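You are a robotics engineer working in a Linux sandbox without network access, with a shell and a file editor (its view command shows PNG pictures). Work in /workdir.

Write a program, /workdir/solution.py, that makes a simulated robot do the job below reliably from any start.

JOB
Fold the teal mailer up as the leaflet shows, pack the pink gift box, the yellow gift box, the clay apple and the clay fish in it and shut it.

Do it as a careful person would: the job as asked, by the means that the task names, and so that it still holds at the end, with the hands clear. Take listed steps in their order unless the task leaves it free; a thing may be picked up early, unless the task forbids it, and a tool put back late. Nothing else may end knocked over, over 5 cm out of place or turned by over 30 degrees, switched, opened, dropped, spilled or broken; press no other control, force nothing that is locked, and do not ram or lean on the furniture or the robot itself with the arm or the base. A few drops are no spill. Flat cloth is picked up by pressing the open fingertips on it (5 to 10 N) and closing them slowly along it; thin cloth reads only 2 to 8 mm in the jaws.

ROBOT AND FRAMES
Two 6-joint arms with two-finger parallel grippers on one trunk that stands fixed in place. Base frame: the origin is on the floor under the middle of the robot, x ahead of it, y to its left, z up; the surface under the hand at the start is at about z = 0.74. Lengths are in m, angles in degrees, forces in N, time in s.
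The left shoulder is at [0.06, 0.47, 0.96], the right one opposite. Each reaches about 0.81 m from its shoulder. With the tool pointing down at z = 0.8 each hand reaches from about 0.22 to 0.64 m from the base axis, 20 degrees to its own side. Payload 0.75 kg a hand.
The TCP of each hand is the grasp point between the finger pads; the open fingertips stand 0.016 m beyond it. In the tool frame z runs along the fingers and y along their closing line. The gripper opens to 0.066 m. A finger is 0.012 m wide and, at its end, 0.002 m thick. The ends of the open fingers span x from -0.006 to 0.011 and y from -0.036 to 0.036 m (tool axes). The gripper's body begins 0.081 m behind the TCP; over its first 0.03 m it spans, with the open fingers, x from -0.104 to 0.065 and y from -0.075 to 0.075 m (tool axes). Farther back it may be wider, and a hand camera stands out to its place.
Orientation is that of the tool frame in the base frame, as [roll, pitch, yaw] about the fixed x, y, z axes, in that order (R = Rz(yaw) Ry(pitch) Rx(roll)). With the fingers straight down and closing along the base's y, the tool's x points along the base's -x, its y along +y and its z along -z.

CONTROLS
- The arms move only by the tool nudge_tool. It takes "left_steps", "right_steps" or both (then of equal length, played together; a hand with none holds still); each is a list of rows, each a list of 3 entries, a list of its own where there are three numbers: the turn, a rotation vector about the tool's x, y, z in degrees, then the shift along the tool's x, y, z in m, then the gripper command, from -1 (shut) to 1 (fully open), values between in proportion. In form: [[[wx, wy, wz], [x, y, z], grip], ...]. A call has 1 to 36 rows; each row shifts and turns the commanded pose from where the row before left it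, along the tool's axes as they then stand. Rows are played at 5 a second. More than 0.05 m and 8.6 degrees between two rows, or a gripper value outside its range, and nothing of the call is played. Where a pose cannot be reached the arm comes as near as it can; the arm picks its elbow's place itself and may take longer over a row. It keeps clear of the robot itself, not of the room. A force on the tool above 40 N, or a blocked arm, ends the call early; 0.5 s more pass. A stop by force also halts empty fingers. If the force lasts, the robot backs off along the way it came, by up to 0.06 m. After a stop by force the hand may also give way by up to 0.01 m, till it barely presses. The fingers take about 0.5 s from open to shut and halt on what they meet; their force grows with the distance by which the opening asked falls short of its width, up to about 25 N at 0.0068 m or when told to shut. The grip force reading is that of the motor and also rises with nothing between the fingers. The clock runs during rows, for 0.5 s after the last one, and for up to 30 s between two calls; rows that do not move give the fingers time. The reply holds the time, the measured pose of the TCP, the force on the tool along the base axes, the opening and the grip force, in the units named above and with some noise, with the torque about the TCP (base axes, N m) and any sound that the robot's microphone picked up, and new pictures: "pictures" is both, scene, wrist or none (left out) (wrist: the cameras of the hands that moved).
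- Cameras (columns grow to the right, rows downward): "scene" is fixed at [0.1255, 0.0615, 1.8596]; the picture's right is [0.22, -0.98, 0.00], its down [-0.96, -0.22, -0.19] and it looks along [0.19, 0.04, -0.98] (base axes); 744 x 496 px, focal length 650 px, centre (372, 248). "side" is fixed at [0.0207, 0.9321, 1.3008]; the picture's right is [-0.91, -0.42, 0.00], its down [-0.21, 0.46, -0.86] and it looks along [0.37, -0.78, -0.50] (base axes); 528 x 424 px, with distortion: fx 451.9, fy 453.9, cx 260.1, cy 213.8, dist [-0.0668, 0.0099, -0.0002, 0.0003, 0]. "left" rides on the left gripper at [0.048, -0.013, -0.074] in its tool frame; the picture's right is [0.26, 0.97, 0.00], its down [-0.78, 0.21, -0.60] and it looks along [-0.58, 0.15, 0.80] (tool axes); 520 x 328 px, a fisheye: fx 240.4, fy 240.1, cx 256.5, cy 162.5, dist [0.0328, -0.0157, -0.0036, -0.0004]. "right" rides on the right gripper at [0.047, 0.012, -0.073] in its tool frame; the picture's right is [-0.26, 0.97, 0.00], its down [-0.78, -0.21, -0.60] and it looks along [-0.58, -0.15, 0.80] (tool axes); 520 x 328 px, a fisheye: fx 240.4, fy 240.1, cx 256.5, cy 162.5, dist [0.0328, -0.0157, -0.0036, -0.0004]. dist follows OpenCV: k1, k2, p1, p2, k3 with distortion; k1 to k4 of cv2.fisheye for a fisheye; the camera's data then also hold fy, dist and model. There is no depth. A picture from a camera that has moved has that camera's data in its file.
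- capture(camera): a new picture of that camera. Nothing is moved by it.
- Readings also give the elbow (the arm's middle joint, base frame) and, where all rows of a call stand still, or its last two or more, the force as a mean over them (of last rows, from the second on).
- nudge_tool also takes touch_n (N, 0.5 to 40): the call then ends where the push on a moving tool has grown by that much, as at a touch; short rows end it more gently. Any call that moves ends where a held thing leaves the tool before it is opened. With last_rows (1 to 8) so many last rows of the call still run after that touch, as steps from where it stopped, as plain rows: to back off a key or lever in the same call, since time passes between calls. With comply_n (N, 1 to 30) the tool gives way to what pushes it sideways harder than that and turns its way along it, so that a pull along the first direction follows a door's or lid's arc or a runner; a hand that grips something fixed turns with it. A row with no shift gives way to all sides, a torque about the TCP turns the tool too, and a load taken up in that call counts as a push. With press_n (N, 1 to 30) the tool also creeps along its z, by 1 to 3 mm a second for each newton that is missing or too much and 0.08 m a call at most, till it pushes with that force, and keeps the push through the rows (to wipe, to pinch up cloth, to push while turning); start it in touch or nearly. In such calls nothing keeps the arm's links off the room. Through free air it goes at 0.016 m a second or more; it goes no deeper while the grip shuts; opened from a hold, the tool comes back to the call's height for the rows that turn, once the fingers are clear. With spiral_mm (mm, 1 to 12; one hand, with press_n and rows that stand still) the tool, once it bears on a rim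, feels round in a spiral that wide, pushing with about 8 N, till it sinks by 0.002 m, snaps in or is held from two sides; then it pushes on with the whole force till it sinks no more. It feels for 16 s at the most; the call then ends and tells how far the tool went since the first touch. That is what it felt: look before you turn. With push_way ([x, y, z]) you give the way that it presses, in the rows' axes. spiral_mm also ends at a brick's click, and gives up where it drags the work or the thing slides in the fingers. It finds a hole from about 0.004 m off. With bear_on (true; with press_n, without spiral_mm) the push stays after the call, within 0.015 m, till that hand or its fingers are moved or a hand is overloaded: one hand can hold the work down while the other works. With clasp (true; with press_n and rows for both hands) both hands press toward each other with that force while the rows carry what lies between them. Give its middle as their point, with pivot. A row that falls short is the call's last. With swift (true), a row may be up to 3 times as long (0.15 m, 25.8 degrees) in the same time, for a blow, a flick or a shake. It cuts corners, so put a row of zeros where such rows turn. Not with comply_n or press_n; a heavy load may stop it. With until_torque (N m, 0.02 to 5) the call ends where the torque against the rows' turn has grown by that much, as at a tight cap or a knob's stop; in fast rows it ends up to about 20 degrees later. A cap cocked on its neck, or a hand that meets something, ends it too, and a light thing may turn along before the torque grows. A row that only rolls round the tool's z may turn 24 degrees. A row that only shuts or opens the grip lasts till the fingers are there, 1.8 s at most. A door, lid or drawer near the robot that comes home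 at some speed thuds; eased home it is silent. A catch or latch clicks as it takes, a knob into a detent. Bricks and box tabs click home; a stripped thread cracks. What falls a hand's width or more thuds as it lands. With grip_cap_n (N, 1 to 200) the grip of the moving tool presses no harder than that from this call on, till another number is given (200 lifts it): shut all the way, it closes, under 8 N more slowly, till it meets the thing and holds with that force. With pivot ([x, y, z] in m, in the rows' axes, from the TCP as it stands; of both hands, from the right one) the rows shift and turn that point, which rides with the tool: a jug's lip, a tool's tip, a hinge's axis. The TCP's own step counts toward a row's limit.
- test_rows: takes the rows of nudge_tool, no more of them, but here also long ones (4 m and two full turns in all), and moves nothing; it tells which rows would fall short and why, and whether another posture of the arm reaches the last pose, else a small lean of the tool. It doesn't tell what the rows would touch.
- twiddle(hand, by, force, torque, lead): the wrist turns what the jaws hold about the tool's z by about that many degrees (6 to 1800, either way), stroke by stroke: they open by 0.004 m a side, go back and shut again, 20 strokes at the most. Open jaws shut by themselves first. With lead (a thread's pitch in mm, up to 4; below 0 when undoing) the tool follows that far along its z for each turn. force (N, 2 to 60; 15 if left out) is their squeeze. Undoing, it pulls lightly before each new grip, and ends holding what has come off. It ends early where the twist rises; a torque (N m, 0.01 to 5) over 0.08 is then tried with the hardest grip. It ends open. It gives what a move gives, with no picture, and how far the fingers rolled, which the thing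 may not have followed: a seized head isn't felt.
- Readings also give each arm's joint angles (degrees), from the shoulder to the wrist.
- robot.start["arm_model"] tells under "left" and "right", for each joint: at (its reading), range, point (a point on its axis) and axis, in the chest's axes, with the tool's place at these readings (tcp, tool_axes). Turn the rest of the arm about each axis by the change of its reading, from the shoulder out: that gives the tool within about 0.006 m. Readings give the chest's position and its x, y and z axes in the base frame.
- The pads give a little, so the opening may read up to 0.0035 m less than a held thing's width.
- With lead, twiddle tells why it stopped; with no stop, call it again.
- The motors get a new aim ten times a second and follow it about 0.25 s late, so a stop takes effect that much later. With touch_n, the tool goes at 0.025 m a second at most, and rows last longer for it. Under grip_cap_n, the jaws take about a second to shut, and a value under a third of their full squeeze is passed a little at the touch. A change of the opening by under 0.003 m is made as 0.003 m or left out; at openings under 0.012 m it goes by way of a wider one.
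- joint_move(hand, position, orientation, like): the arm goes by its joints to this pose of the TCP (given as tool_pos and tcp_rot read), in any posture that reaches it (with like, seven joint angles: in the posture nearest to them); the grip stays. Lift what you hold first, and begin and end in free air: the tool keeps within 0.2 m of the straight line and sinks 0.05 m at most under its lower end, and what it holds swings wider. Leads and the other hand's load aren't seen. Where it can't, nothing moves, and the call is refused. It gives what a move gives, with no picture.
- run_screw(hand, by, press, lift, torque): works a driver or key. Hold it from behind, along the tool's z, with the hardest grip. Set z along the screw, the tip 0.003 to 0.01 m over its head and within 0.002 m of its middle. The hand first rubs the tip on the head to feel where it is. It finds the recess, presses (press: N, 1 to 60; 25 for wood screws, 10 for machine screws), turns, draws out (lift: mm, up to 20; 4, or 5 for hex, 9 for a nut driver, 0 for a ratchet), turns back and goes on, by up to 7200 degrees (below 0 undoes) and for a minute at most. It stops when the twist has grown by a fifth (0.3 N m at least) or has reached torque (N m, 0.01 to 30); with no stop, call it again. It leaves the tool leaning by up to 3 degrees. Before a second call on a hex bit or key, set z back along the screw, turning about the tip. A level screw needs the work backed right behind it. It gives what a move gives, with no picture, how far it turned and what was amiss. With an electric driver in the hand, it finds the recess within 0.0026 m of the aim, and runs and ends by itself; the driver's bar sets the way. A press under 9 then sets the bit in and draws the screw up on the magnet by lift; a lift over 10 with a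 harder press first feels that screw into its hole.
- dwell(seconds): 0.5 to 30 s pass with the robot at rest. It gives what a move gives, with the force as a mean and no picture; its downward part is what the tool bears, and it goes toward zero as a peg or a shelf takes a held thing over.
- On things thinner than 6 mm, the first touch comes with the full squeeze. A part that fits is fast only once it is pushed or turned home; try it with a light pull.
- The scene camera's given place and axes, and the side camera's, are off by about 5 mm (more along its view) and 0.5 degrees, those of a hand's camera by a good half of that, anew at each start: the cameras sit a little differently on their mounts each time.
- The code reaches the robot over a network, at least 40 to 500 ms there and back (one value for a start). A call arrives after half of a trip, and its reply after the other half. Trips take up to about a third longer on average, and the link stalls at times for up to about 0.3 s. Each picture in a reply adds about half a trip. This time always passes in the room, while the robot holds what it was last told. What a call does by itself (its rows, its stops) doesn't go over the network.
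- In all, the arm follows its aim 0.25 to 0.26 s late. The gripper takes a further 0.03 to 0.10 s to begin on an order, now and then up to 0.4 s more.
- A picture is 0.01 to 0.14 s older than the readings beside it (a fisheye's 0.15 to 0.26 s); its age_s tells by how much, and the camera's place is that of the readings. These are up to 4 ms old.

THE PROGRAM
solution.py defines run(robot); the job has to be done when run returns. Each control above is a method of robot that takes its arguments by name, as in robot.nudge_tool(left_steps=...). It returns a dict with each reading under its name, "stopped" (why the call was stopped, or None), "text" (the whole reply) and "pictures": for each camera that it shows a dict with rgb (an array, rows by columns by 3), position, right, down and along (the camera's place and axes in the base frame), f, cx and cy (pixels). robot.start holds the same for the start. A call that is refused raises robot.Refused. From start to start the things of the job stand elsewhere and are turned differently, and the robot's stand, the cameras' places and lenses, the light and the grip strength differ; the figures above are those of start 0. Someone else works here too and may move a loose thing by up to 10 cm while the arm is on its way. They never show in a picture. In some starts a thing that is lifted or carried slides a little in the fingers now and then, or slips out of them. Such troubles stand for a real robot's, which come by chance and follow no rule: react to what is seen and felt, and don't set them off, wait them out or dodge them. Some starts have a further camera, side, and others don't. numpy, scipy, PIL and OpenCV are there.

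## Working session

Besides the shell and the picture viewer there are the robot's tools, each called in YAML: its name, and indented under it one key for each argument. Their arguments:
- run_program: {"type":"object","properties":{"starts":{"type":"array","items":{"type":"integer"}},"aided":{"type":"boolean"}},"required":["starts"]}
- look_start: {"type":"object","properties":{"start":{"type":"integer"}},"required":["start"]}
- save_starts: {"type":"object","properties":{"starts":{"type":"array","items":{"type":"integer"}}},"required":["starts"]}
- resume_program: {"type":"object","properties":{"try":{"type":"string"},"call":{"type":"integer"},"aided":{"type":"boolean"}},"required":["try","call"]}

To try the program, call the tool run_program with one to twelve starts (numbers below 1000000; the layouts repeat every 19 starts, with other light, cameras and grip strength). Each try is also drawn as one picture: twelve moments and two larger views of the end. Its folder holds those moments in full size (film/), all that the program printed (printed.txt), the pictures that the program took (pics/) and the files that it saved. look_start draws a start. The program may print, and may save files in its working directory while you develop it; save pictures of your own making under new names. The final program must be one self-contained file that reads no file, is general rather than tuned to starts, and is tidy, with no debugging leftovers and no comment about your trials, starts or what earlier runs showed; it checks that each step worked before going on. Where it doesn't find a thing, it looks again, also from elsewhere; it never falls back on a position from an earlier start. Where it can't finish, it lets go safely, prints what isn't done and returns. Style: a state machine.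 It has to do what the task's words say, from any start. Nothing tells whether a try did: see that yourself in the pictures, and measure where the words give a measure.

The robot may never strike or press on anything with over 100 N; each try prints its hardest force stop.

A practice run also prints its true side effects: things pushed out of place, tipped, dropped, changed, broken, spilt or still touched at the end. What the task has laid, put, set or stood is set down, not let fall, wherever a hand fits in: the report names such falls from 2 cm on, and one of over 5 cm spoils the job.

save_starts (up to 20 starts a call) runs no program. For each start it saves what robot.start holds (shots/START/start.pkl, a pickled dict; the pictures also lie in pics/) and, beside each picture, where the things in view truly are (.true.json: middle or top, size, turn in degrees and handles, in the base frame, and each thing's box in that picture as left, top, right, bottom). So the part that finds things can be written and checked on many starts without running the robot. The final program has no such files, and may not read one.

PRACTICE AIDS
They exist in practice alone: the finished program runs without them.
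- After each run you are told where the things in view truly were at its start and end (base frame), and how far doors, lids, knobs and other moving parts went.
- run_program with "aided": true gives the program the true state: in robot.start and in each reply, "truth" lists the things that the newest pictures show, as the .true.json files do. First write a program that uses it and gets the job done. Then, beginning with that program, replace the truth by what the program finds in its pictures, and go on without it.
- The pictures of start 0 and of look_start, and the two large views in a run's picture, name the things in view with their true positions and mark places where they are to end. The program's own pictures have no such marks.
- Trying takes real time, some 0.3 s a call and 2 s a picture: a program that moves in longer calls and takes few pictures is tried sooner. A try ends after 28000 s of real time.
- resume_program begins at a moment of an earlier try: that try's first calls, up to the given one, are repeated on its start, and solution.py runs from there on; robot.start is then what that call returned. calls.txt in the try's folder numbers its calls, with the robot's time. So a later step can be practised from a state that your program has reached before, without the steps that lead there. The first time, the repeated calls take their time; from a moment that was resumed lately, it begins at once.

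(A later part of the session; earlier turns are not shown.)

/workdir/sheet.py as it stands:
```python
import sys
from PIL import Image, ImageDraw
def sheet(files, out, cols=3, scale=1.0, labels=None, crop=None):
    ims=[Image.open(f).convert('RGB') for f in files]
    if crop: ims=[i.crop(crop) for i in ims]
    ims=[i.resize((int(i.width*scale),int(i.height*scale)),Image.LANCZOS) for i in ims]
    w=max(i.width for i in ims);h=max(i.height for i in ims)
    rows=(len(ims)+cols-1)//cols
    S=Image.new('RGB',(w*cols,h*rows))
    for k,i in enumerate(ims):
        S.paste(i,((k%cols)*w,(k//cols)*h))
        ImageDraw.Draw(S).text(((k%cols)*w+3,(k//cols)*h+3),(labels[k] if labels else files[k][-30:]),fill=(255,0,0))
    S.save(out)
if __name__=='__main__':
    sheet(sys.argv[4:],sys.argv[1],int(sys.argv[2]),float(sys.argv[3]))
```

```bash
cd /workdir && cat src/d_folding.py && cat dev.py && cat lg pv pl dr
```

```text
# ---------------------------------------------------------------- folding

ASIDE = vec(240, -20, 130)               # where a hand can turn freely beside the mailer
NO_PUSH = np.zeros(3)


def mirrored(way, side):
    """A way that is written for the right side of the mailer, for that side or the left one."""
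    flip = vec(side, 1, 1)
    return Way(None if way.tip is None else way.tip * flip,
               None if way.axes is None else way.axes * flip[:, None] * vec(1, side, 1),
               way.grip, None if way.push is None else way.push * flip)


def finger_at(point, axes, width, toward, push=NO_PUSH):
    """The way that puts the tip of the finger which lies farther `toward` on a point."""
    across = axes[:, 1] * np.sign(axes[:, 1] @ heading(toward))
    return Way(point - across * width / 2, axes, opening(width), push)


def on_panel(name, u, v, folds):
    """A point on the outer face of a panel, and the panel's axes."""
    frame = panel_frames(folds)[name]
    return frame(vec(u, v, 0)), frame.axes


def to_front(angle):
    """Tips a hand over toward the front of the mailer, or turns the back wall up."""
    return turn([angle, 0, 0])


def swung(point, angle):
    """Where a point of the flat lid goes as the back wall turns up."""
    hinge = vec(0, WALL_HINGE, BOARD / 2)
    return hinge + to_front(angle) @ (point - hinge)


def behind_wing(angle, u, force=0, under=None):
    """The way that lays one finger behind the wing, with the back wall turned up by `angle`."""
    normal = to_front(angle) @ UP
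    axes = tool(90, 50, 180) @ about_z(-min(angle, 100))
    under = 12 * max(0, 1 - angle / 90) if under is None else under
    tip = swung(vec(u, WALL_HINGE + 128, 0), angle) - normal * under + axes[:, 1] * FULL_OPENING / 2
    return Way(tip, axes, OPEN, normal * force)


class Folder(Hands):
    """The folding moves. Each is written for the right hand at work on the right side, the left one holding."""

    mailer = None

    def act(self, side, work=None, hold=None, **options):
        paths = {s: [mirrored(way, side) for way in ways] for s, ways in ((side, work), (-side, hold)) if ways}
        if not self.move(self.mailer, paths, **options):
            raise Stopped(self.reply["stopped"] or "a pose was out of reach")

    def aside(self, side, work=None, hold=None):
        """Turns the hands, beside the mailer, into the poses that these ways have."""
        self.act(side, work and [Way(ASIDE, work.axes, work.grip, NO_PUSH)],
                 hold and [Way(ASIDE * vec(-1, 1, 1), hold.axes, hold.grip, NO_PUSH)], by_joints=True)

    def hold_down(self, side, way, force, work=None):
        """Sets the holding hand down, and presses from where it has truly come to rest."""
        over = way.tip + vec(0, -6, 95)
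        self.act(side, hold=[Way(over)])
        self.act(side, work, [Way(way.tip + 11 * UP)], step=20)
        self.act(side, hold=[Way(way.tip, push=-5 * UP)], step=2.5)
        arm = self.arms[-side]
        arm.aim = arm.joints + arm.offsets
        self.act(side, hold=[Way(push=-force * UP * 0.7), Way(push=-force * UP), Way()])

    def let_go(self, side, work=None):
        """Takes the holding hand up and aside."""
        at = self.mailer.local(self.arms[-side].goal.origin) * vec(side, 1, 1)
        self.act(side, work, [Way(at + 6 * UP, push=NO_PUSH), Way(at + vec(-10, -6, 95)), Way(ASIDE * vec(-1, 1, 1))])

    def hold_wall(self, side, work=None):
        """Holds the mailer down by its front wall, which the fingers clamp upright."""
        holding = Way(vec(-42, -WALL_HINGE - 6, 100), tool(180, 12, 0), opening(60))
        self.aside(side, work and work[0], holding)
        self.act(side, hold=[holding])
        self.act(side, work, [Way(vec(-42, -WALL_HINGE - 4, 40)), Way(vec(-42, -WALL_HINGE, 9))], step=20)
        self.act(side, hold=[Way(grip=opening(width)) for width in (45, 30, 18, 8, 0, 0)])
        self.act(side, hold=[Way(push=-force * UP) for force in (8, 15, 22, 22)])

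    def release_wall(self, side, work=None):
        self.act(side, hold=[Way(push=NO_PUSH), Way(grip=opening(40)), Way(), Way()])
        self.let_go(side, work)

    def raise_front(self):
        """Lifts the front wall by its edge, then bends it far over from behind so that it stays upright."""
        steep, leaning = tool(180, 8, 90), to_front(10) @ tool(180, 35, 180)

        def at(v, z, push=NO_PUSH, axes=steep, width=FULL_OPENING):
            return finger_at(vec(24, v, z), axes, width, 270, push)

        def edge(angle, along, across):
            c, s = cosd(angle), sind(angle)
            return at(-WALL_HINGE - 58.5 * c, 58.5 * s, along * vec(0, c, -s) + across * vec(0, s, c))

        def face(angle, force):
            point, axes = on_panel("front", 24, -WALL_HINGE - 44, {"front": angle})
            return at(point[1], point[2] + 4, force * axes[:, 2], leaning, 26)

        holding = Way(vec(5, 35, 6), tool(0, 40, 0), opening(28))
        self.aside(1, at(0, 0), holding)
        self.act(1, [at(-128, 70)])
        self.hold_down(1, holding, 25, [at(-128, 15), at(-127, 0, -3 * UP)])
        self.act(1, [at(-117.5, 0, -3 * UP), Way(push=vec(0, 8, -3)), Way(push=vec(0, 16, -3)), Way(), Way()],
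                 [Way(), Way(push=vec(0, -4, -25)), Way(push=vec(0, -9, -25))], step=4)
        self.act(1, [edge(1, 16, 0), edge(12, 16, 4), edge(22, 16, 4), edge(40, 14, 4)], step=1.8)
        self.act(1, [edge(25, 10, 0), at(-125, 22)], [Way(push=vec(0, -4, -25))], step=4)
        self.look(front=15)
        self.act(1, [at(-122, 5), at(-112, 6, vec(0, 1, 0)), at(-104, 16, vec(0, 3, 1)), at(-95, 28, vec(0, 4, 1)),
                     at(-80, 38, vec(0, 4, 1), leaning, 46), at(-61, 44, vec(0, 4, 0), leaning, 26)], step=6)
        self.act(1, [face(105, 5), face(120, 5), face(135, 5), face(150, 7)], step=6)
        self.wait(10)
        self.act(1, [face(angle, 0) for angle in range(135, 59, -15)], step=12)
        self.let_go(1, [at(-90, 100, axes=leaning, width=26), Way(ASIDE)])
        self.look(front=87)

    def lift_lid(self):
        """Lifts the lid by a wing's edge until a finger fits under it, and swings it up with that finger."""
        corner, outward = vec(112, 215.4, 0), heading(71)
        steep = turn(np.cross(UP, outward) * 8) @ tool(161, 28, 161)

        def edge(angle, along=0, across=0, off=0, up=0):
            return finger_at(swung(corner + outward * off, angle) + UP * (2 + up), steep, FULL_OPENING, 71,
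                             to_front(angle) @ (UP * across - outward * along))

        holding = Way(vec(5, -20, 3), tool(270), opening(60))
        self.aside(1, edge(0), holding)
        self.act(1, [edge(0, off=9, up=70)])
        self.hold_down(1, holding, 25, [edge(0, off=9, up=15), edge(0, across=-2, off=9)])
        self.act(1, [edge(0, 0, -2), edge(0, 9, -2), Way(), Way()], step=4)
        self.act(1, [edge(0.5, 9), edge(12, 9, 2), edge(32, 9, 2)], step=3)
        self.act(1, [edge(20, 5), edge(12, off=14), edge(12, off=14, up=50)], step=8)
        self.act(1, [behind_wing(0, 155, under=-60)], by_joints=True)
        self.act(1, [behind_wing(0, 150, under=-15), behind_wing(0, 146, under=-1)], step=15)
        self.act(1, [behind_wing(0, 118, under=-1), behind_wing(6, 104, 1, 2), behind_wing(14, 96, 2)], step=6)
        self.act(1, [behind_wing(angle, u, 2.5) for angle, u in ((25, 94), (40, 96), (55, 102), (70, 108), (88, 112))],
                 step=8)
        self.act(1, [behind_wing(angle, u) for angle, u in ((70, 112), (50, 115), (35, 170))], step=14)
        self.let_go(1, [Way(ASIDE)])
        self.look(back=32, lid=12)

    def raise_back(self):
        """Bends the back wall far over, with a finger behind one of the lid's wings, so that it stays upright."""
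        holding = Way(vec(-138, -12, 7), tool(0, 50, 0), OPEN)
        self.aside(1, behind_wing(25, 0), holding)
        self.hold_down(1, holding, 28, [behind_wing(25, 170), behind_wing(25, 105)])
        self.act(1, [behind_wing(angle, 94, 2.5) for angle in (45, 60, 75, 90, 105, 120, 132, 143, 154)], step=8)
        self.wait(10)
        self.act(1, [behind_wing(angle, u) for angle, u in ((135, 95), (120, 100), (100, 110), (80, 118), (74, 170))],
                 step=12)
        self.let_go(1, [Way(ASIDE)])
        self.look(back=80)

    def fold_ears(self, side):
        """Swings the two ears of one side far in, so that they stay square to their walls."""
        def ear(end, angle, force=0, r=44, z=14):
            along, normal = vec(cosd(angle), -end * sind(angle), 0), vec(sind(angle), end * cosd(angle), 0)
            poses = ((151, 45, 195), (88, 50, 168)) if end > 0 else ((124, 48, 163), (150, 42, 168))
            axes = tool(*(np.interp(angle, (0, 148), pair) for pair in zip(*poses)))
            return Way(vec(EAR_HINGE, 60 * end, z) + along * r + normal * 5, axes, SHUT, -normal * force)

        self.hold_wall(side, [ear(1, -30, r=110, z=60)])
        for end in (1, -1):
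            self.act(side, [ear(end, 0, r=72, z=25), ear(end, -32, r=68), ear(end, -32)], step=20)
            self.act(side, [ear(end, angle, 2.5) for angle in (-15, 0, 20, 40, 60, 80, 100, 120, 135, 148)], step=8)
            self.wait(8)
            self.act(side, [ear(end, angle) for angle in (120, 95, 70)] + [ear(end, 40, r=90, z=30)], step=15)
        self.release_wall(side, [Way(ASIDE)])
        self.look(**{f"{SIDES[side]} {end} ear": 90 for end in ENDS.values()})
"""dev harness: loads src/*.py into one namespace, logs, keeps state for resume, reads truth"""
import glob,pickle,json,os,copy,sys
for _f in sorted(glob.glob('/workdir/src/*.py')): exec(compile(open(_f).read(),_f,'exec'))
A=np.array
CAL={5:{1:[.7,.42,-.12,-1.87,-.49,4.99],-1:[-2.34,-.83,.86,6.52,.29,5.32]},14:{1:[.07,.43,-.49,-1.85,2.13,-1.78],-1:[.76,-.36,.29,-.91,-1.2,-.97]}}
def pname(n):
    n=n.replace('teal mailer ','')
    for a,b in((' wall top',' top'),(' wall',''),('lid wing','wing'),(' flap','')): n=n.replace(a,b)
    return n
def ab(k): return {'base':'B','front':'F','back':'K','lid':'L','tuck':'T'}.get(k) or ''.join(w[0] for w in k.split())
class Spy:
    """wraps the robot: counts calls, keeps the truth"""
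    def __init__(s,robot,n=0,T=None):
        s.r=robot; s.n=n; s.T=T or {}; s.start=robot.start; s.Refused=getattr(robot,'Refused',Exception); s.see(robot.start)
    def see(s,r):
        if r.get('truth'): s.fresh=set()
        for t in r.get('truth',[]): k=pname(t['name']); s.T[k]=t; s.fresh.add(k)
    fresh=set()
    def __getattr__(s,k):
        f=getattr(s.r,k)
        def g(**a):
            r=f(**a); s.n+=1; s.see(r); return r
        return g
    def folds(s): return {k:t['now'] for k,t in s.T.items() if 'now' in t}
    def frame(s):
        m=s.T['teal mailer']; return Frame.on_table(m['centre'][0]*1e3,m['centre'][1]*1e3,m['yaw'])
def hand_parts(w):
    box=lambda x,y,z:A([[a,b,c] for a in x for b in y for c in z],float); P={}
    for s in(1,-1):
        y=w/2
        P['fin%+d'%s]=np.vstack([box((-3.5,8.5),(s*y,s*(y+2)),(16,)),box((-23,28),(s*y,s*(y+25)),(-50,-60))])
        P['root%+d'%s]=box((-18,20),(s*(y+2),s*(y+22)),(-60,-81))
    P['rail']=box((-32,22),(-75,75),(-81,-90)); P['rail2']=box((-32,-10),(-75,75),(-90,-111)); P['body']=box((-30,25),(-25,25),(-90,-135))
    P['d405']=box((-21,21),(-21,21),(-23,0))@about_y(25).T+[-82.5,0,-104]; P['mount']=box((-70,-30),(-15,15),(-110,-130))
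    P['fish']=box((36,65),(-25,25),(-68,-95)); P['wrist']=box((-28,28),(-32,32),(-135,-215))
    return {k:p-TIP for k,p in P.items()}
from scipy.spatial import ConvexHull
def _grid(P,ds=3.):
    o=P.outline; lo,hi=o.min(0),o.max(0); g=np.stack(np.meshgrid(np.arange(lo[0],hi[0],ds*2),np.arange(lo[1],hi[1],ds*2)),-1).reshape(-1,2)
    g=g[[cv2.pointPolygonTest(o[:,:2].astype(np.float32),tuple(map(float,p)),False)>=0 for p in g]]
    e=np.vstack([a+(b-a)*np.linspace(0,1,int(np.linalg.norm(b-a)/ds)+2)[:,None] for a,b in zip(o,np.roll(o,1,0))])
    return np.vstack([np.c_[g,np.full(len(g),1.5)],e])
GRID={k:_grid(P) for k,P in PANELS.items()}
_H={}
def hulls(w):
    w=round(w)
    if w not in _H:
        o={}
        for k,p in hand_parts(w).items():
            h=ConvexHull(p); E={tuple(sorted((s[i],s[j]))) for s in h.simplices for i,j in((0,1),(1,2),(0,2))}
            o[k]=(h.equations,np.vstack([p[a]+(p[b]-p[a])*np.linspace(0,1,9)[:,None] for a,b in E]))
        _H[w]=o
    return _H[w]
def clear(pose,w,folds,other=None,lim=8,table=True):
    """clearances under lim of a hand (tip frame in the mailer frame) to panels, table, other hand"""
    F=panel_frames(folds); out={}
    for k,(eq,pts) in hulls(w).items():
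        if table: out[k,'table']=pose(pts)[:,2].min()
        for n in PANELS: out[k,ab(n)]=(pose.local(F[n](GRID[n]))@eq[:,:3].T+eq[:,3]).max(1).min()-1.5
        if other:
            for n,(_,p2) in hulls(other[1]).items(): out[k,'O'+n]=(pose.local(other[0](p2))@eq[:,:3].T+eq[:,3]).max(1).min()
    return ' '.join('%s/%s:%.0f'%(a,b,d) for (a,b),d in sorted(out.items(),key=lambda x:x[1]) if d<lim)
class D(Hands):
    def __init__(s,robot,start,resume=None):
        st=pickle.load(open('/workdir/shots/%d/start.pkl'%(start%19),'rb')); s.hist={}; s.v={}
        s.f=open('log.txt','w',buffering=1)
        if resume:
            H=pickle.load(open(glob.glob('/workdir/runs/%s*/hist.pkl'%resume[0])[0],'rb')); d=H[resume[1]]
            s.hist={k:v for k,v in H.items() if k<=resume[1]}; s.robot=Spy(robot,resume[1],dict(d['T'])); s.arms={}; s.v=dict(d['v'])
            for k,a in d['arms'].items():
                s.arms[k]=Arm.__new__(Arm); s.arms[k].__dict__.update({n:(Frame(*v) if isinstance(v,tuple) else v) for n,v in a.items()})
        else:
            super().__init__(Spy(robot))
            for k,a in s.arms.items(): a.offsets=A(CAL[start][k]); a.resume()
        s.F=s.robot.frame()
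    def log(s,*a): print(*a,file=s.f)
    def save(s):
        s.hist[s.robot.n]=dict(T=dict(s.robot.T),v=copy.deepcopy(s.v),arms={k:{n:((v.origin,v.axes) if isinstance(v,Frame) else v) for n,v in a.__dict__.items()} for k,a in s.arms.items()})
        pickle.dump(s.hist,open('hist.pkl','wb'))
    def angles(s):
        m=s.robot.T['teal mailer']; T=s.robot.T
        return 'M%s y%d t%d '%(np.round(A(m['centre'])*1e3).astype(int).tolist(),m['yaw'],m['tilt'])+' '.join('%s=%.0f'%(ab(k),t['now']) for k,t in sorted(T.items()) if k in s.robot.fresh and abs(t.get('now',0))>0.7)
    def mv(s,tag,ways,cap=None,**kw):
        ok=s.move(s.F,ways,**kw)
        for a in s.arms.values(): a.torque=A(s.reply[a.name+'_wrist_torque'])
        s.save(); o='%d %s'%(s.robot.n,tag)
        for k in ways:
            a=s.arms[k]; p=s.F.local(a.pose.origin)
            o+=' %s%s e%s F%s w%.0f'%('R' if k>0 else 'L',p.round().astype(int).tolist(),(p-s.F.local(a.goal.origin)).round().astype(int).tolist(),(a.force@s.F.axes).round().astype(int).tolist(),a.width)
        ex=[l for l in s.reply['text'].split('\n') if not l.startswith(('time','left_','right_','chest','stops so')) and 'joints allow' not in l]
        if cap: s.cap(*cap.split()); o+=' | '+s.angles()
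        s.log(o.replace(', ',','),ex or '','' if ok else 'STOPPED')
        return ok
    def cap(s,*cams):
        fr=set()
        for c in cams: s.robot.capture(camera=c); fr|=s.robot.fresh; s.save()
        s.robot.fresh=fr
    def hold(s,t): s.wait(t); s.save()
    def fold(s,k): return s.robot.T[k]['now']
def trailing(axes,toward,width=66):
    y=axes[:,1]; return y*np.sign(y@heading(toward))*width/2
V=vec; Z=V(0,0,0)
def _chk(s,folds=None,lim=5):
    if folds: s.v.setdefault('fo',{}).update(folds)
    fo=dict(s.v.get('fo',{})); I=s.F.inverse(); W={k:(a.grip+1)*33 for k,a in s.arms.items()}; P={k:I@a.goal for k,a in s.arms.items()}
    s.log('      R:',clear(P[1],W[1],fo,(P[-1],W[-1]),lim=lim),' L:',clear(P[-1],W[-1],fo,lim=lim),' q',*[s.arms[k].aim.round().astype(int).tolist() for k in(1,-1)])
D.chk=_chk
class DryBot:
    def __init__(s): s.start=pickle.load(open('/workdir/shots/14/start.pkl','rb'))
    def __getattr__(s,k): return lambda **a:{}
def dry(run):
    """runs an experiment without the robot: reach and clearances only"""
    os.makedirs('/tmp/dry',exist_ok=True); os.chdir('/tmp/dry')
    def play(s,c,**k):
        for a in s.arms.values(): a.joints=a.aim-a.offsets
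        s.reply={'text':''}; return True
    D.play=play; D.wait=lambda s,t:None; D.dry=True; D.log=lambda s,*a:print(*a)
    D.mv=lambda s,tag,ways,cap=None,**kw:(print(tag),s.move(s.F,ways,**kw))[1]
    run(DryBot())
D.dry=False
def _re(s,*cams):
    if not s.dry:
        if cams: s.cap(*cams)
        s.F=s.robot.frame()
D.re=_re

# ---- path-wide clearance check (dry runs)
G4={k:_grid(P,4.) for k,P in PANELS.items()}; _E={}
def eqs(w):
    w=round(w)
    if w not in _E:
        H=hulls(w); E=[np.unique(e.round(4),axis=0) for e,_ in H.values()]
        _E[w]=(list(H),np.vstack(E),np.cumsum([0]+[len(e) for e in E[:-1]]),[p for _,p in H.values()])
    return _E[w]
def gaps(pose,w,P):
    """(parts x) least distance and index of the nearest point"""
    names,E,idx,_=eqs(w); L=pose.local(P); m=np.flatnonzero((np.abs(L[:,0]+20)<125)&(np.abs(L[:,1])<110)&(L[:,2]<35))
    if not len(m): return np.full(len(names),35.),np.zeros(len(names),int)
    d=np.maximum.reduceat(L[m]@E[:,:3].T+E[:,3],idx,axis=1); return np.minimum(d.min(0),35),m[d.argmin(0)]
def sweep(s,rows,M,fo0,fo1,lim=7,flim=0):
    n=len(next(iter(rows.values()))); worst={}; I=M.inverse()
    def note(k,d,i):
        if d<worst.get(k,(1e9,))[0]: worst[k]=(d,i)
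    for i in range(n):
        t=i/max(n-1,1); F=panel_frames({k:fo0.get(k,0)+(fo1.get(k,0)-fo0.get(k,0))*t for k in {*fo0,*fo1}})
        P=np.vstack([F[k](G4[k]) for k in PANELS]); who=np.concatenate([[ab(k)]*len(G4[k]) for k in PANELS])
        st={k:(rows[k][i] if k in rows else (a.aim,a.grip)) for k,a in s.arms.items()}
        pose={k:I@s.arms[k].tip_at(st[k][0]) for k in st}; W={k:(st[k][1]+1)*33 for k in st}
        for k in st:
            h='R' if k>0 else 'L'; names,_,_,pts=eqs(W[k]); d,j=gaps(pose[k],W[k],P)
            for nm,x,y,p in zip(names,d,j,pts):
                note((h,nm,who[y]),x-1.5,i); w=M(pose[k](p))
                if not nm.startswith('fin'): note((h,nm,'table'),w[:,2].min()-TABLE,i)
                note((h,nm,'stand'),np.maximum(w[:,0]-180,w[:,2]-833).min()-8,i)
            pt=I(s.arms[k].chain(st[k][0])[1]); seg=pt[2]+(pt[3]-pt[2])*np.linspace(0,1,12)[:,None]
            note((h,'forearm','card'),np.linalg.norm(P[::5,None]-seg,axis=2).min()-45,i)
            m=np.ptp(s.arms[k].range,axis=1)/2-np.abs(st[k][0]-s.arms[k].range.mean(1)); note((h,'joint',str(m.argmin())),m.min()-1,i)
        d,_=gaps(pose[1],W[1],pose[-1](np.vstack(eqs(W[-1])[3])))
        for nm,x in zip(eqs(W[1])[0],d): note(('R',nm,'hand'),x-3,i)
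    return ' '.join('%s.%s/%s:%.0f@%d'%(*k,d,i) for k,(d,i) in sorted(worst.items(),key=lambda x:x[1][0]) if d<(flim if k[1].startswith('fin') and k[2] not in('hand','stand') else lim))+' [%d]'%n
_dry0=dry
def dry(run):
    def mv(s,tag,ways,cap=None,fo=None,**kw):
        f0=dict(s.v.setdefault('fo',{})); s.v['fo'].update(fo or {})
        rows=s.trace(s.F,ways,**{k:v for k,v in kw.items() if k in('step','swing','by_joints')})
        print(tag,sweep(s,rows,s.F,f0,s.v['fo']),*[rows[k][-1][0].round().astype(int).tolist() for k in rows]); return s.move(s.F,ways,**kw)
    def go(r): D.mv=mv; D.chk=lambda s,folds=None,**k:s.v.setdefault('fo',{}).update(folds or {}); run(r)
    _dry0(go)
_mv0=D.mv
def _mv(s,tag,ways,fo=None,**kw):
    s.v.setdefault('fo',{}).update(fo or {}); return _mv0(s,tag,ways,**kw)
D.mv=_mv
def MR(s,R): return np.diag([s,1,1])@R@np.diag([1,s,1])
def _press(s,side,force):
    a=s.arms[side]; a.aim=a.joints+a.offsets
    return s.mv('press',{side:[Way(push=(s.F.axes.T@a.push+force)/2),Way(push=force),Way()]})
D.press=_press


class J(Folder,D):
    """the real steps, with truth for eyes"""
    snap=None
    def __init__(s,robot,start,resume=None):
        D.__init__(s,robot,start,resume); s.v.setdefault('fo',{})
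    mailer=property(lambda s:s.F,lambda s,f:setattr(s,'F',f))
    def act(s,side,work=None,hold=None,fo=None,cap=None,**kw):
        f=sys._getframe(1); tag='%s:%d'%(f.f_code.co_name[:9],f.f_lineno)
        paths={k:[mirrored(w,side) for w in ways] for k,ways in((side,work),(-side,hold)) if ways}
        if cap is None and s.snap and work and f.f_code.co_name not in('aside','let_go','hold_down'): cap=SIDES[side]
        if not s.mv(tag,paths,cap=cap,fo=fo,**kw): raise Stopped(tag)
    def wait(s,t):
        if not s.dry: Hands.wait(s,t); s.save()
    def look(s,**fo):
        s.v['fo'].update(fo)
        if not s.dry:
            s.cap('scene'); s.F=s.robot.frame(); s.log(s.robot.n,'look',s.angles())
#!/bin/bash
r=$(ls -d /workdir/runs/${1:-}* | tail -1); echo $r; cat $r/log.txt | cut -c1-${2:-260}; tail -5 $r/printed.txt
#!/bin/bash
# pv cam cols scale [run] [from] [to]
r=$(ls -d /workdir/runs/${4:-}* | tail -1)
cd $r/pics; python3 /workdir/sheet.py /workdir/view/$1.png $2 $3 $(ls *_$1.png | sed -n "${5:-2},${6:-\$}p")
#!/bin/bash
# pl cam n [extra cams]: sheet of the last n pictures of cam in the last run
r=$(ls -d /workdir/runs/* | tail -1); cd $r/pics; c=$1; n=$2; shift 2
python3 /workdir/sheet.py /workdir/view/p.png 3 1 $(ls *_$c.png | tail -$n) $(for e in "$@"; do ls *_$e.png | tail -1; done)
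#!/bin/bash
cd /workdir; python3 solution.py 2>&1 | sed -E 's/[LR].fin[+-]1\/B:-[012]@[0-9]* ?//g' | grep -E '@|Error|Trouble|File "/workdir/src/d' | cut -c1-${1:-150}
```

```bash
cd /workdir && for r in 047 048 049 050 051; do echo "== $r"; cat runs/${r}*/solution.py; done
```

```text
== 047
import sys; sys.path.insert(0,'/workdir')
from dev import *
def run(robot):
    d=J(robot,14,('043',114)); d.snap=True; d.F=Frame.on_table(378,-3,-93.5); s=-1; nm=SIDES[s]; self=d
    d.v['fo']={'front':90,'lid':12,'back':77,**{f'{a} {b} ear':88 for a in('left','right') for b in('front','back')}}
    def fo(o,t,i): return {nm+' outer':o,nm+' top':t,nm+' inner':i}
    def on(o,t,i,dd): return on_panel('right inner',INNER_HINGE+dd,-3,{'right outer':o,'right top':t,'right inner':i})
    steep=tool(90,8,180)
    def end(chord,along=0,across=0,off=0,up=0):
        c,n=vec(cosd(chord),0,sind(chord)),vec(-sind(chord),0,cosd(chord))
        return finger_at(vec(OUTER_HINGE,-3,up)+c*(INNER_END-OUTER_HINGE+off),steep,66,0,n*across-c*along)
    def under(o,t,i,dd,F,lean,w=66):
        p,A_=on(o,t,i,dd); return finger_at(p-A_[:,2],tool(90,lean,180),w,0,A_[:,2]*F)
    def over(o,t,i,dd,F,lean,w=None):
        p,A_=on(o,t,i,dd); p=p-A_[:,2]+V(1,0,0)
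        return finger_at(p,to_front(20)@tool(270,lean,180),w or 99-p[0],180,A_[:,2]*F)
    self.act(s,[behind_wing(76,170),behind_wing(76,105)],step=20)
    self.act(s,[behind_wing(104,105,1.5),Way(),Way(),Way(),Way()],step=8,fo={'back':90})
    self.act(s,[behind_wing(82,108),behind_wing(82,170),Way(ASIDE)],step=20,fo={'back':83},cap='scene')
    self.aside(s,end(0))
    self.act(s,[end(0,off=10,up=15),end(0,0,-2,10)],step=20)
    self.act(s,[end(0,0,-2),end(0,8,-2),Way(),Way()],step=4)
    self.act(s,[end(.5,8),end(10,8,1.6),end(30,7,1.6)],step=3,fo=fo(0,25,18))
    self.act(s,[end(15,3),end(6,off=8),end(0,off=20,up=20)],step=8,fo=fo(0,12,4))
    flat=lambda u,z:finger_at(vec(u,-3,z),tool(90,42,180),66,0)
    self.act(s,[flat(232,20),flat(224,2)],step=15,cap='')
    self.act(s,[flat(197,2),under(8,20,10,28,2,42)],step=5,fo=fo(8,20,10),cap='')
    self.act(s,[under(o,20,10,22,2,l) for o,l in((20,42),(32,42),(45,42),(60,45),(75,48))],step=6,fo=fo(75,20,10),cap='')
    self.act(s,[under(90,22,12,16,6,50),under(90,45,15,14,8,50),under(90,68,15,13,9,50)],step=4,fo=fo(90,68,15))
    self.act(s,[under(90,90,15,10,12,45),Way(),Way()],step=3,fo=fo(90,90,15))
    self.act(s,[under(90,90,20,6,16,40),Way(),Way()],step=3,fo=fo(90,90,35),cap='left scene')
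    self.act(s,[under(90,60,30,18,0,40),under(75,45,25,18,0,45),under(40,35,20,18,0,45),Way(ASIDE)],step=12,fo=fo(55,40,30))
    self.aside(s,over(40,40,30,20,0,15,45))
    self.act(s,[Way(V(185,-3,95)),over(40,40,30,20,0,15,45)],step=20)
    self.act(s,[over(60,45,25,20,1,15,45),over(75,55,25,18,3,15,45),over(90,70,30,16,5,15,40)],step=6,fo=fo(90,55,40))
    self.act(s,[over(90,90,35,16,8,12),over(90,90,55,24,6,6)],step=3,fo=fo(90,75,60))
    self.act(s,[over(90,90,68,36,4,0)],step=3,fo=fo(90,75,75))
    self.act(s,[over(90,90,80,38,3,0)],step=3,fo=fo(90,75,95))
    self.act(s,[Way(V(90,-3,18),grip=SHUT,push=Z),Way(),Way(),Way(),Way()],cap='left',fo=fo(90,90,90))
    self.act(s,[Way(grip=opening(30)),Way(),Way(),Way()],cap='left side scene')
if __name__=='__main__': dry(run)
== 048
import sys; sys.path.insert(0,'/workdir')
from dev import *
def run(robot):
    d=J(robot,14,('047',135)); d.snap=True; d.F=Frame.on_table(379,-4,-94); s=-1; nm=SIDES[s]; self=d
    d.v['fo']={'front':90,'lid':12,'back':82,**{f'{a} {b} ear':88 for a in('left','right') for b in('front','back')}}
    def fo(o,t,i): return {nm+' outer':o,nm+' top':t,nm+' inner':i}
    def on(o,t,i,dd): return on_panel('right inner',INNER_HINGE+dd,-3,{'right outer':o,'right top':t,'right inner':i})
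    steep=tool(90,8,180)
    def end(chord,along=0,across=0,off=0,up=0):
        c,n=vec(cosd(chord),0,sind(chord)),vec(-sind(chord),0,cosd(chord))
        return finger_at(vec(OUTER_HINGE,-3,up)+c*(INNER_END-OUTER_HINGE+off),steep,66,0,n*across-c*along)
    def under(o,t,i,dd,F,lean,w=66):
        p,A_=on(o,t,i,dd); return finger_at(p-A_[:,2],tool(90,lean,180),w,0,A_[:,2]*F)
    def over(o,t,i,dd,F,lean,w=None):
        p,A_=on(o,t,i,dd); p=p-A_[:,2]+V(1,0,0)
        return finger_at(p,to_front(20)@tool(270,lean,180),w or 99-p[0],180,A_[:,2]*F)
    d.v['fo'].update(fo(90,90,15))
    self.act(s,[under(90,90,35,15,9,35),under(90,90,50,17,8,28),Way()],step=3,fo=fo(90,90,50))
    self.act(s,[under(90,70,35,20,0,40),under(75,55,25,20,0,45),under(40,45,20,20,0,45),Way(ASIDE)],step=12,fo=fo(50,52,25))
    self.aside(s,over(40,40,30,20,0,15,45))
    self.act(s,[Way(V(185,-3,95)),over(38,50,25,14,0,15,45)],step=20,cap='')
    self.act(s,[over(55,52,25,14,1,15,45),over(75,56,28,17,2,15,45),over(90,60,30,20,3,15,40)],step=6,fo=fo(90,60,30))
    self.act(s,[over(90,80,42,22,5,12),over(90,90,55,26,5,6)],step=3,fo=fo(90,85,60))
    self.act(s,[over(90,90,68,36,4,0)],step=3,fo=fo(90,75,75))
    self.act(s,[over(90,90,80,38,3,0)],step=3,fo=fo(90,75,95))
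    self.act(s,[Way(V(90,-3,18),grip=SHUT,push=Z),Way(),Way(),Way(),Way()],cap='left',fo=fo(90,90,90))
    self.act(s,[Way(grip=opening(30)),Way(),Way(),Way()],cap='left side scene')
if __name__=='__main__': dry(run)
== 049
import sys; sys.path.insert(0,'/workdir')
from dev import *
def run(robot):
    d=J(robot,14,('048',144)); d.snap=True; d.F=Frame.on_table(380,-6,-94.5); s=-1; nm=SIDES[s]; self=d
    R=to_front(20)@tool(270)
    jaw=lambda w,z,push=Z,out=98:Way(V(out-w/2,-3,z),R,opening(w),push)
    self.act(s,[jaw(34,36),jaw(36,9),Way()],step=4)
    self.act(s,[jaw(26,9,out=96),Way(),Way()])
    self.act(s,[jaw(20,11,out=95),Way(),Way()])
    self.act(s,[jaw(14,13,out=95),Way(),Way()])
    self.act(s,[Way(V(90,-3,14),grip=SHUT),Way(),Way(),Way()])
    self.act(s,[Way(push=-15*UP),Way(),Way(),Way()])
    self.act(s,[Way(push=Z),Way(grip=opening(40)),Way(),Way(),Way()],cap='left side scene')
if __name__=='__main__': dry(run)
== 050
import sys; sys.path.insert(0,'/workdir')
from dev import *
def run(robot):
    d=J(robot,14,('049',149)); d.snap=True; d.F=Frame.on_table(381,-6,-95); s=-1; nm=SIDES[s]; self=d
    R=to_front(20)@tool(270)
    def go(w,**k):
        try: self.act(s,w,**k)
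        except Stopped: pass
    go([Way(V(90,-3,10),grip=SHUT),Way(),Way(),Way()])
    go([Way(grip=SHUT),Way(),Way(),Way()])
    go([Way(push=-15*UP),Way(),Way(),Way()])
    go([Way(push=Z),Way(grip=opening(40)),Way(),Way(),Way()],cap='left side scene')
if __name__=='__main__': dry(run)
== 051
import sys; sys.path.insert(0,'/workdir')
from dev import *
def run(robot):
    d=J(robot,14,('050',156)); d.snap=True; d.F=Frame.on_table(381,-6,-94.5); s=-1; nm=SIDES[s]; self=d
    def go(w,**k):
        try: self.act(s,w,**k)
        except Stopped: pass
    go([Way(V(90,-3,80))],step=15)
    go([Way(V(88,-3,78),grip=SHUT),Way(),Way(),Way()],cap='')
    go([Way(V(88,-3,64),push=-3*UP),Way(),Way()],step=3)
    for F in (8,14,20,27): go([Way(push=-F*UP),Way(),Way(),Way()])
    go([Way(push=Z),Way(V(88,-3,100))],cap='left side scene')
if __name__=='__main__': dry(run)
```

```bash
cd /workdir && for r in 048 049 050 051; do ./lg $r 200; done; ls runs/051*/ runs/051*/pics | tail -30; tail -5 runs/051*/calls.txt | cut -c1-300
```

```text
/workdir/runs/048_start14
136 run:18 L[-48,-2,72] e[-3,1,7] F[-9,-15,18] w65 | M[379,-5,741] y-94 t0 K=86 F=90 lbe=90 lfe=90 li=26 lo=90 lt=100 lw=2 L=12 rfe=85  
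138 run:19 L[-239,-18,131] e[1,2,1] F[0,0,-2] w66 | M[380,-6,741] y-95 t0 K=81 F=90 lfe=87 li=11 lt=56 rbe=89 rfe=85  
140 aside:61 L[-238,-19,134] e[2,1,4] F[0,-1,1] w45  
141 run:21 L[-161,0,54] e[-1,1,1] F[-2,-4,-1] w45  
142 run:22 L[-92,0,60] e[-4,2,-2] F[-2,0,1] w42 | M[380,-6,741] y-95 t0 F=90 lbe=97 lfe=90 li=15 lo=90 lt=78 lw=2 rbe=89 rfe=85  
144 run:23 L[-89,1,38] e[-5,4,-1] F[3,1,1] w29 | M[380,-6,741] y-95 t0 F=90 lbe=89 lfe=90 li=75 lo=89 lt=85 lw=2 rbe=89 rfe=85  
146 run:24 L[-88,1,29] e[-3,4,1] F[5,2,1] w27 | M[380,-6,741] y-95 t0 F=90 lbe=89 lfe=90 li=78 lo=89 lt=87 lw=2 rbe=89 rfe=85  
148 run:25 L[-85,0,27] e[3,3,4] F[6,3,2] w21 | M[380,-5,741] y-94 t0 F=90 lbe=89 lfe=90 li=78 lo=89 lt=87 lw=2 rbe=89 rfe=85  
150 run:26 L[-84,0,27] e[6,3,9] F[0,-3,9] w17 | M[380,-5,741] y-94 t0 F=90 lbe=90 lfe=90 li=87 lo=90 lt=80 lw=2 rbe=89 rfe=85  
152 run:27 L[-84,0,27] e[6,3,9] F[2,1,0] w31 | M[380,-5,741] y-94 t0 F=90 lbe=89 lfe=89 li=78 lo=88 lt=79 lw=2 rbe=89 rfe=85  
/workdir/runs/049_start14
145 run:7 L[-79,-1,9] e[1,2,0] F[-1,-1,-2] w35 | M[380,-6,742] y-95 t0 K=84 F=90 lbe=89 li=68 lo=89 lt=88 lw=2 rbe=89 rfe=85  
147 run:8 L[-82,0,8] e[1,3,-1] F[5,3,-2] w25 | M[381,-7,741] y-95 t0 K=84 F=90 lbe=89 li=75 lo=89 lt=89 lw=2 rbe=89 rfe=85  
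149 run:9 L[-85,-1,9] e[0,0,0] F[0,0,0] w20 | M[381,-6,742] y-95 t0 K=84 F=90 lbe=89 li=93 lo=89 lt=77 lw=2 rbe=89 rfe=85 ['stopped in row 4 (left hand): the held thing left the tool; the commanded po
    ~~~~~~~~^^^^^^^^^^^^^^^^^^^^^^^^^^^^^^^^^^^
  File "/workdir/dev.py", line 190, in act
    if not s.mv(tag,paths,cap=cap,fo=fo,**kw): raise Stopped(tag)
                                               ^^^^^^^^^^^^^^^^^^
dev.Stopped: run:9
/workdir/runs/050_start14
150 go:7 L[-89,-2,10] e[1,1,0] F[1,0,-2] w8 | M[381,-6,742] y-95 t0 K=83 F=90 lbe=90 li=110 lo=90 lt=70 lw=2 rbe=89 rfe=85  
152 go:7 L[-89,-2,10] e[1,1,0] F[2,1,-2] w8 | M[381,-6,742] y-95 t0 K=83 F=90 lbe=90 li=110 lo=90 lt=70 lw=2 rbe=89 rfe=85  
154 go:7 L[-90,-3,10] e[0,0,0] F[1,1,11] w8 | M[381,-6,742] y-95 t0 K=83 F=90 lbe=90 li=110 lo=90 lt=70 lw=2 rbe=89 rfe=85  
156 go:7 L[-90,-3,10] e[0,0,0] F[-2,-1,-1] w40 | M[381,-6,742] y-94 t0 K=83 F=90 lbe=90 li=109 lo=90 lt=70 lw=2 rbe=89 rfe=85  
/workdir/runs/051_start14
157 go:6 L[-91,-4,79] e[-1,-1,-1] F[-2,-2,-2] w40 | M[381,-6,742] y-94 t0 F=90 lbe=90 li=109 lo=90 lt=70 lw=2 L=11 rbe=89 rfe=85  
159 go:6 L[-90,-3,78] e[-2,0,0] F[-4,-3,-1] w0  
160 go:6 L[-89,-1,67] e[-1,2,3] F[-2,-2,3] w0 | M[381,-6,742] y-94 t0 F=90 lbe=90 li=108 lo=90 lt=70 lw=2 L=11 rbe=89 rfe=85  
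162 go:6 L[-89,-1,66] e[-1,2,2] F[5,2,10] w0 | M[381,-6,742] y-94 t0 F=90 lbe=90 li=108 lo=90 lt=70 lw=2 L=11 rbe=89 rfe=85  
164 go:6 L[-89,-1,66] e[-1,2,2] F[1,1,13] w0 | M[381,-6,742] y-94 t0 F=90 lbe=90 li=108 lo=90 lt=70 lw=2 L=11 rbe=89 rfe=85  
166 go:6 L[-89,-1,66] e[-1,2,2] F[0,1,20] w0 | M[381,-6,742] y-94 t0 F=90 lbe=90 li=108 lo=90 lt=70 lw=2 L=11 rbe=89 rfe=85  
168 go:6 L[-89,-1,66] e[-1,2,2] F[4,3,29] w0 | M[381,-6,742] y-94 t0 F=90 lbe=90 li=108 lo=90 lt=70 lw=2 L=11 rbe=89 rfe=85  
170 go:6 L[-88,-4,101] e[0,-1,1] F[1,1,0] w0 | M[381,-6,741] y-94 t0 F=90 lbe=90 li=108 lo=90 lt=70 lw=2 L=11 rbe=89 rfe=85  
runs/051_start14/:
calls.txt
film
film.png
hist.pkl
log.txt
pics
printed.txt
solution.py

runs/051_start14/pics:
205_left.json
205_left.png
208_left.json
208_left.png
211_left.json
211_left.png
213_left.json
213_left.png
215_left.json
215_left.png
217_left.json
217_left.png
219_left.json
219_left.png
220_side.json
220_side.png
221_scene.json
221_scene.png
169 425.7 s capture
170 427.7 s nudge_tool
171 428.0 s capture
172 428.4 s capture
173 428.9 s capture
```

```bash
cd /workdir && python3 sheet.py view/p.png 2 1.4 runs/051*/pics/219_left.png runs/051*/pics/220_side.png runs/051*/pics/221_scene.png runs/051*/pics/205_left.png; python3 - <<'E'
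import pickle,glob
H=pickle.load(open(glob.glob('/workdir/runs/051*/hist.pkl')[0],'rb'))
T=H[max(H)]['T']
for k,t in T.items():
    if 'left' in k or 'mailer' in k: print(k,t)
E
```

```text
teal mailer {'name': 'teal mailer', 'centre': [0.381, -0.006, 0.741], 'size': [0.186, 0.118, 0.003], 'yaw': -94.0, 'tilt': 0, 'foot_top_z': [0.74, 0.743]}
left back ear {'name': 'teal mailer left back ear', 'centre': [0.424, 0.081, 0.773], 'handles': [[0.403, 0.083, 0.771]], 'moves': 'turns', 'axis': [0.12, -0.01, 0.99], 'pivot': [0.45, 0.079, 0.772], 'now': 89.5, 'shut_open': [90.0, 0.0]}
left inner {'name': 'teal mailer left inner wall', 'centre': [0.387, 0.08, 0.774], 'handles': [[0.387, 0.079, 0.753]], 'moves': 'turns', 'axis': [1.0, -0.07, 0.0], 'pivot': [0.388, 0.081, 0.803], 'now': 107.9, 'shut_open': [90.0, 0.0]}
left top {'name': 'teal mailer left wall top', 'centre': [0.388, 0.084, 0.802], 'moves': 'turns', 'axis': [1.0, -0.07, 0.0], 'pivot': [0.388, 0.088, 0.801], 'now': 69.8, 'shut_open': [90.0, 0.0]}
left outer {'name': 'teal mailer left outer wall', 'centre': [0.388, 0.087, 0.771], 'moves': 'turns', 'axis': [1.0, -0.07, 0.0], 'pivot': [0.388, 0.087, 0.741], 'now': 89.8, 'shut_open': [90.0, 0.0]}
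left wing {'name': 'teal mailer left lid wing', 'centre': [0.45, 0.093, 0.858], 'handles': [[0.45, 0.113, 0.871]], 'moves': 'turns', 'axis': [-0.07, 0.01, 1.0], 'pivot': [0.449, 0.071, 0.856], 'now': 1.5, 'shut_open': [90.0, 0.0]}
left front ear {'name': 'teal mailer left front ear', 'centre': [0.355, 0.086, 0.77], 'handles': [[0.376, 0.085, 0.766]], 'moves': 'turns', 'axis': [0.0, 0.0, -1.0], 'pivot': [0.329, 0.088, 0.772], 'now': 89.4, 'shut_open': [90.0, 0.0]}
```

View /workdir/view/p.png

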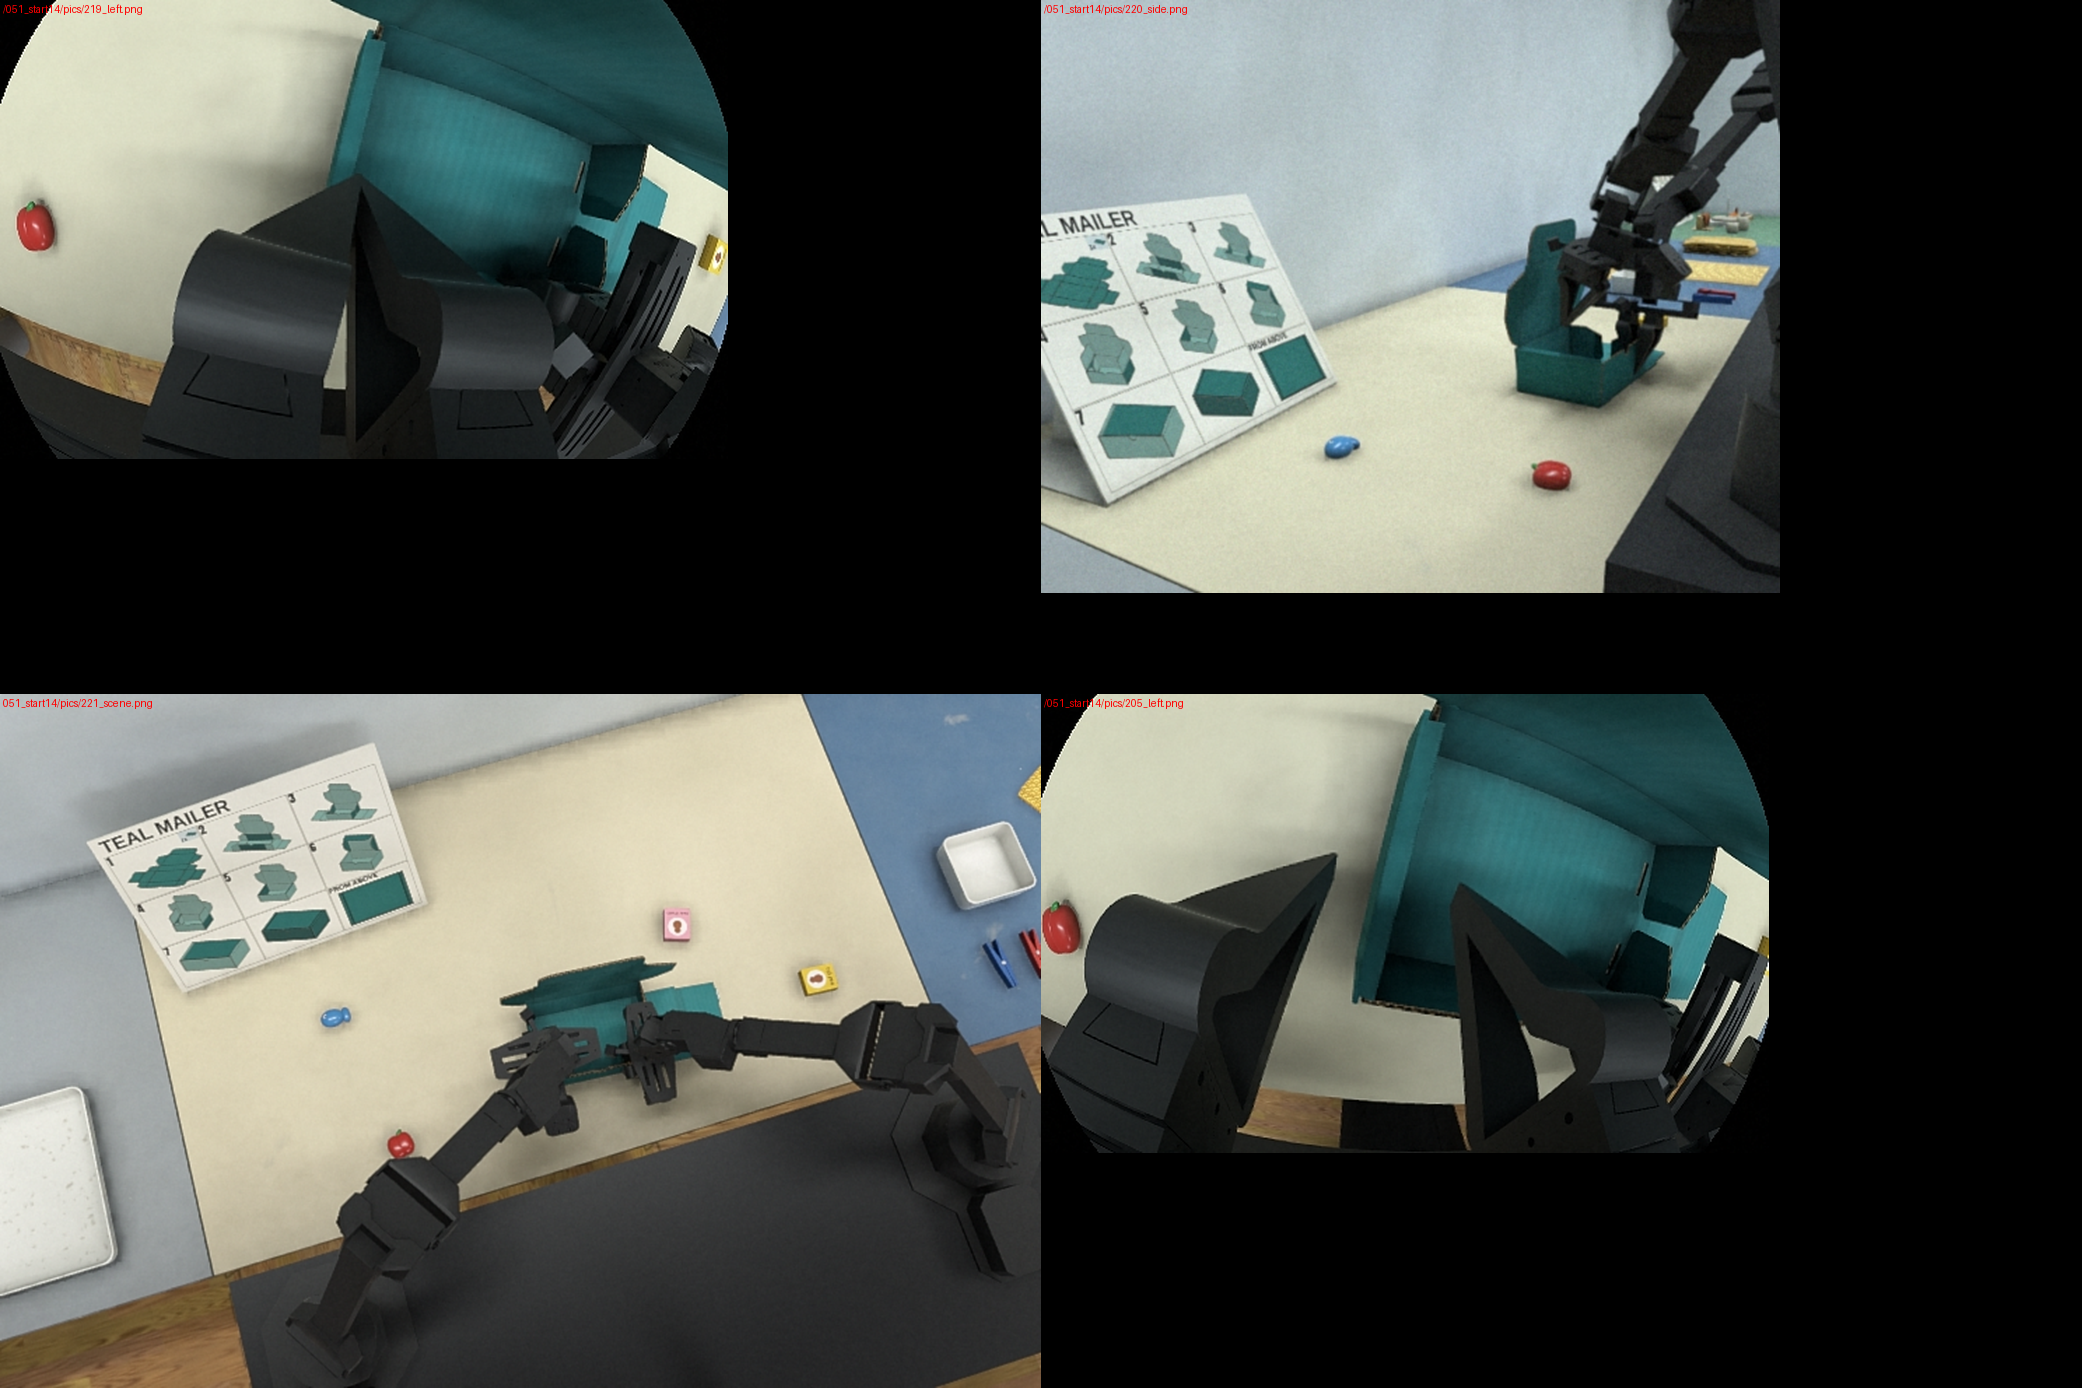

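```bash
cd /workdir && grep -h "\['" runs/04[5-9]*/log.txt runs/05*/log.txt | cut -c1-700; grep -il "click" runs/*/log.txt runs/*/printed.txt; cat runs/050*/calls.txt | tail -14; cat runs/050*/printed.txt
```

```text
149 run:37 L[-81,5,60] e[0,0,0] F[5,4,2] w28 | M[381,-6,741] y-95 t0 F=90 lbe=112 lfe=98 li=14 lo=91 lt=85 lw=2 rbe=89 rfe=85 ['stopped in row 3 (left hand): the force on the tool passed its limit at 40 N (the readings are from after the stop); the commanded pose is now the measured one'] STOPPED
149 run:9 L[-85,-1,9] e[0,0,0] F[0,0,0] w20 | M[381,-6,742] y-95 t0 K=84 F=90 lbe=89 li=93 lo=89 lt=77 lw=2 rbe=89 rfe=85 ['stopped in row 4 (left hand): the held thing left the tool; the commanded pose is now the measured one'] STOPPED
146 394.5 s capture
147 396.4 s nudge_tool
148 396.7 s capture
149 398.6 s nudge_tool
150 400.6 s nudge_tool
151 400.9 s capture
152 403.1 s nudge_tool
153 403.4 s capture
154 405.5 s nudge_tool
155 405.8 s capture
156 408.4 s nudge_tool
157 408.7 s capture
158 409.1 s capture
159 409.6 s capture
```

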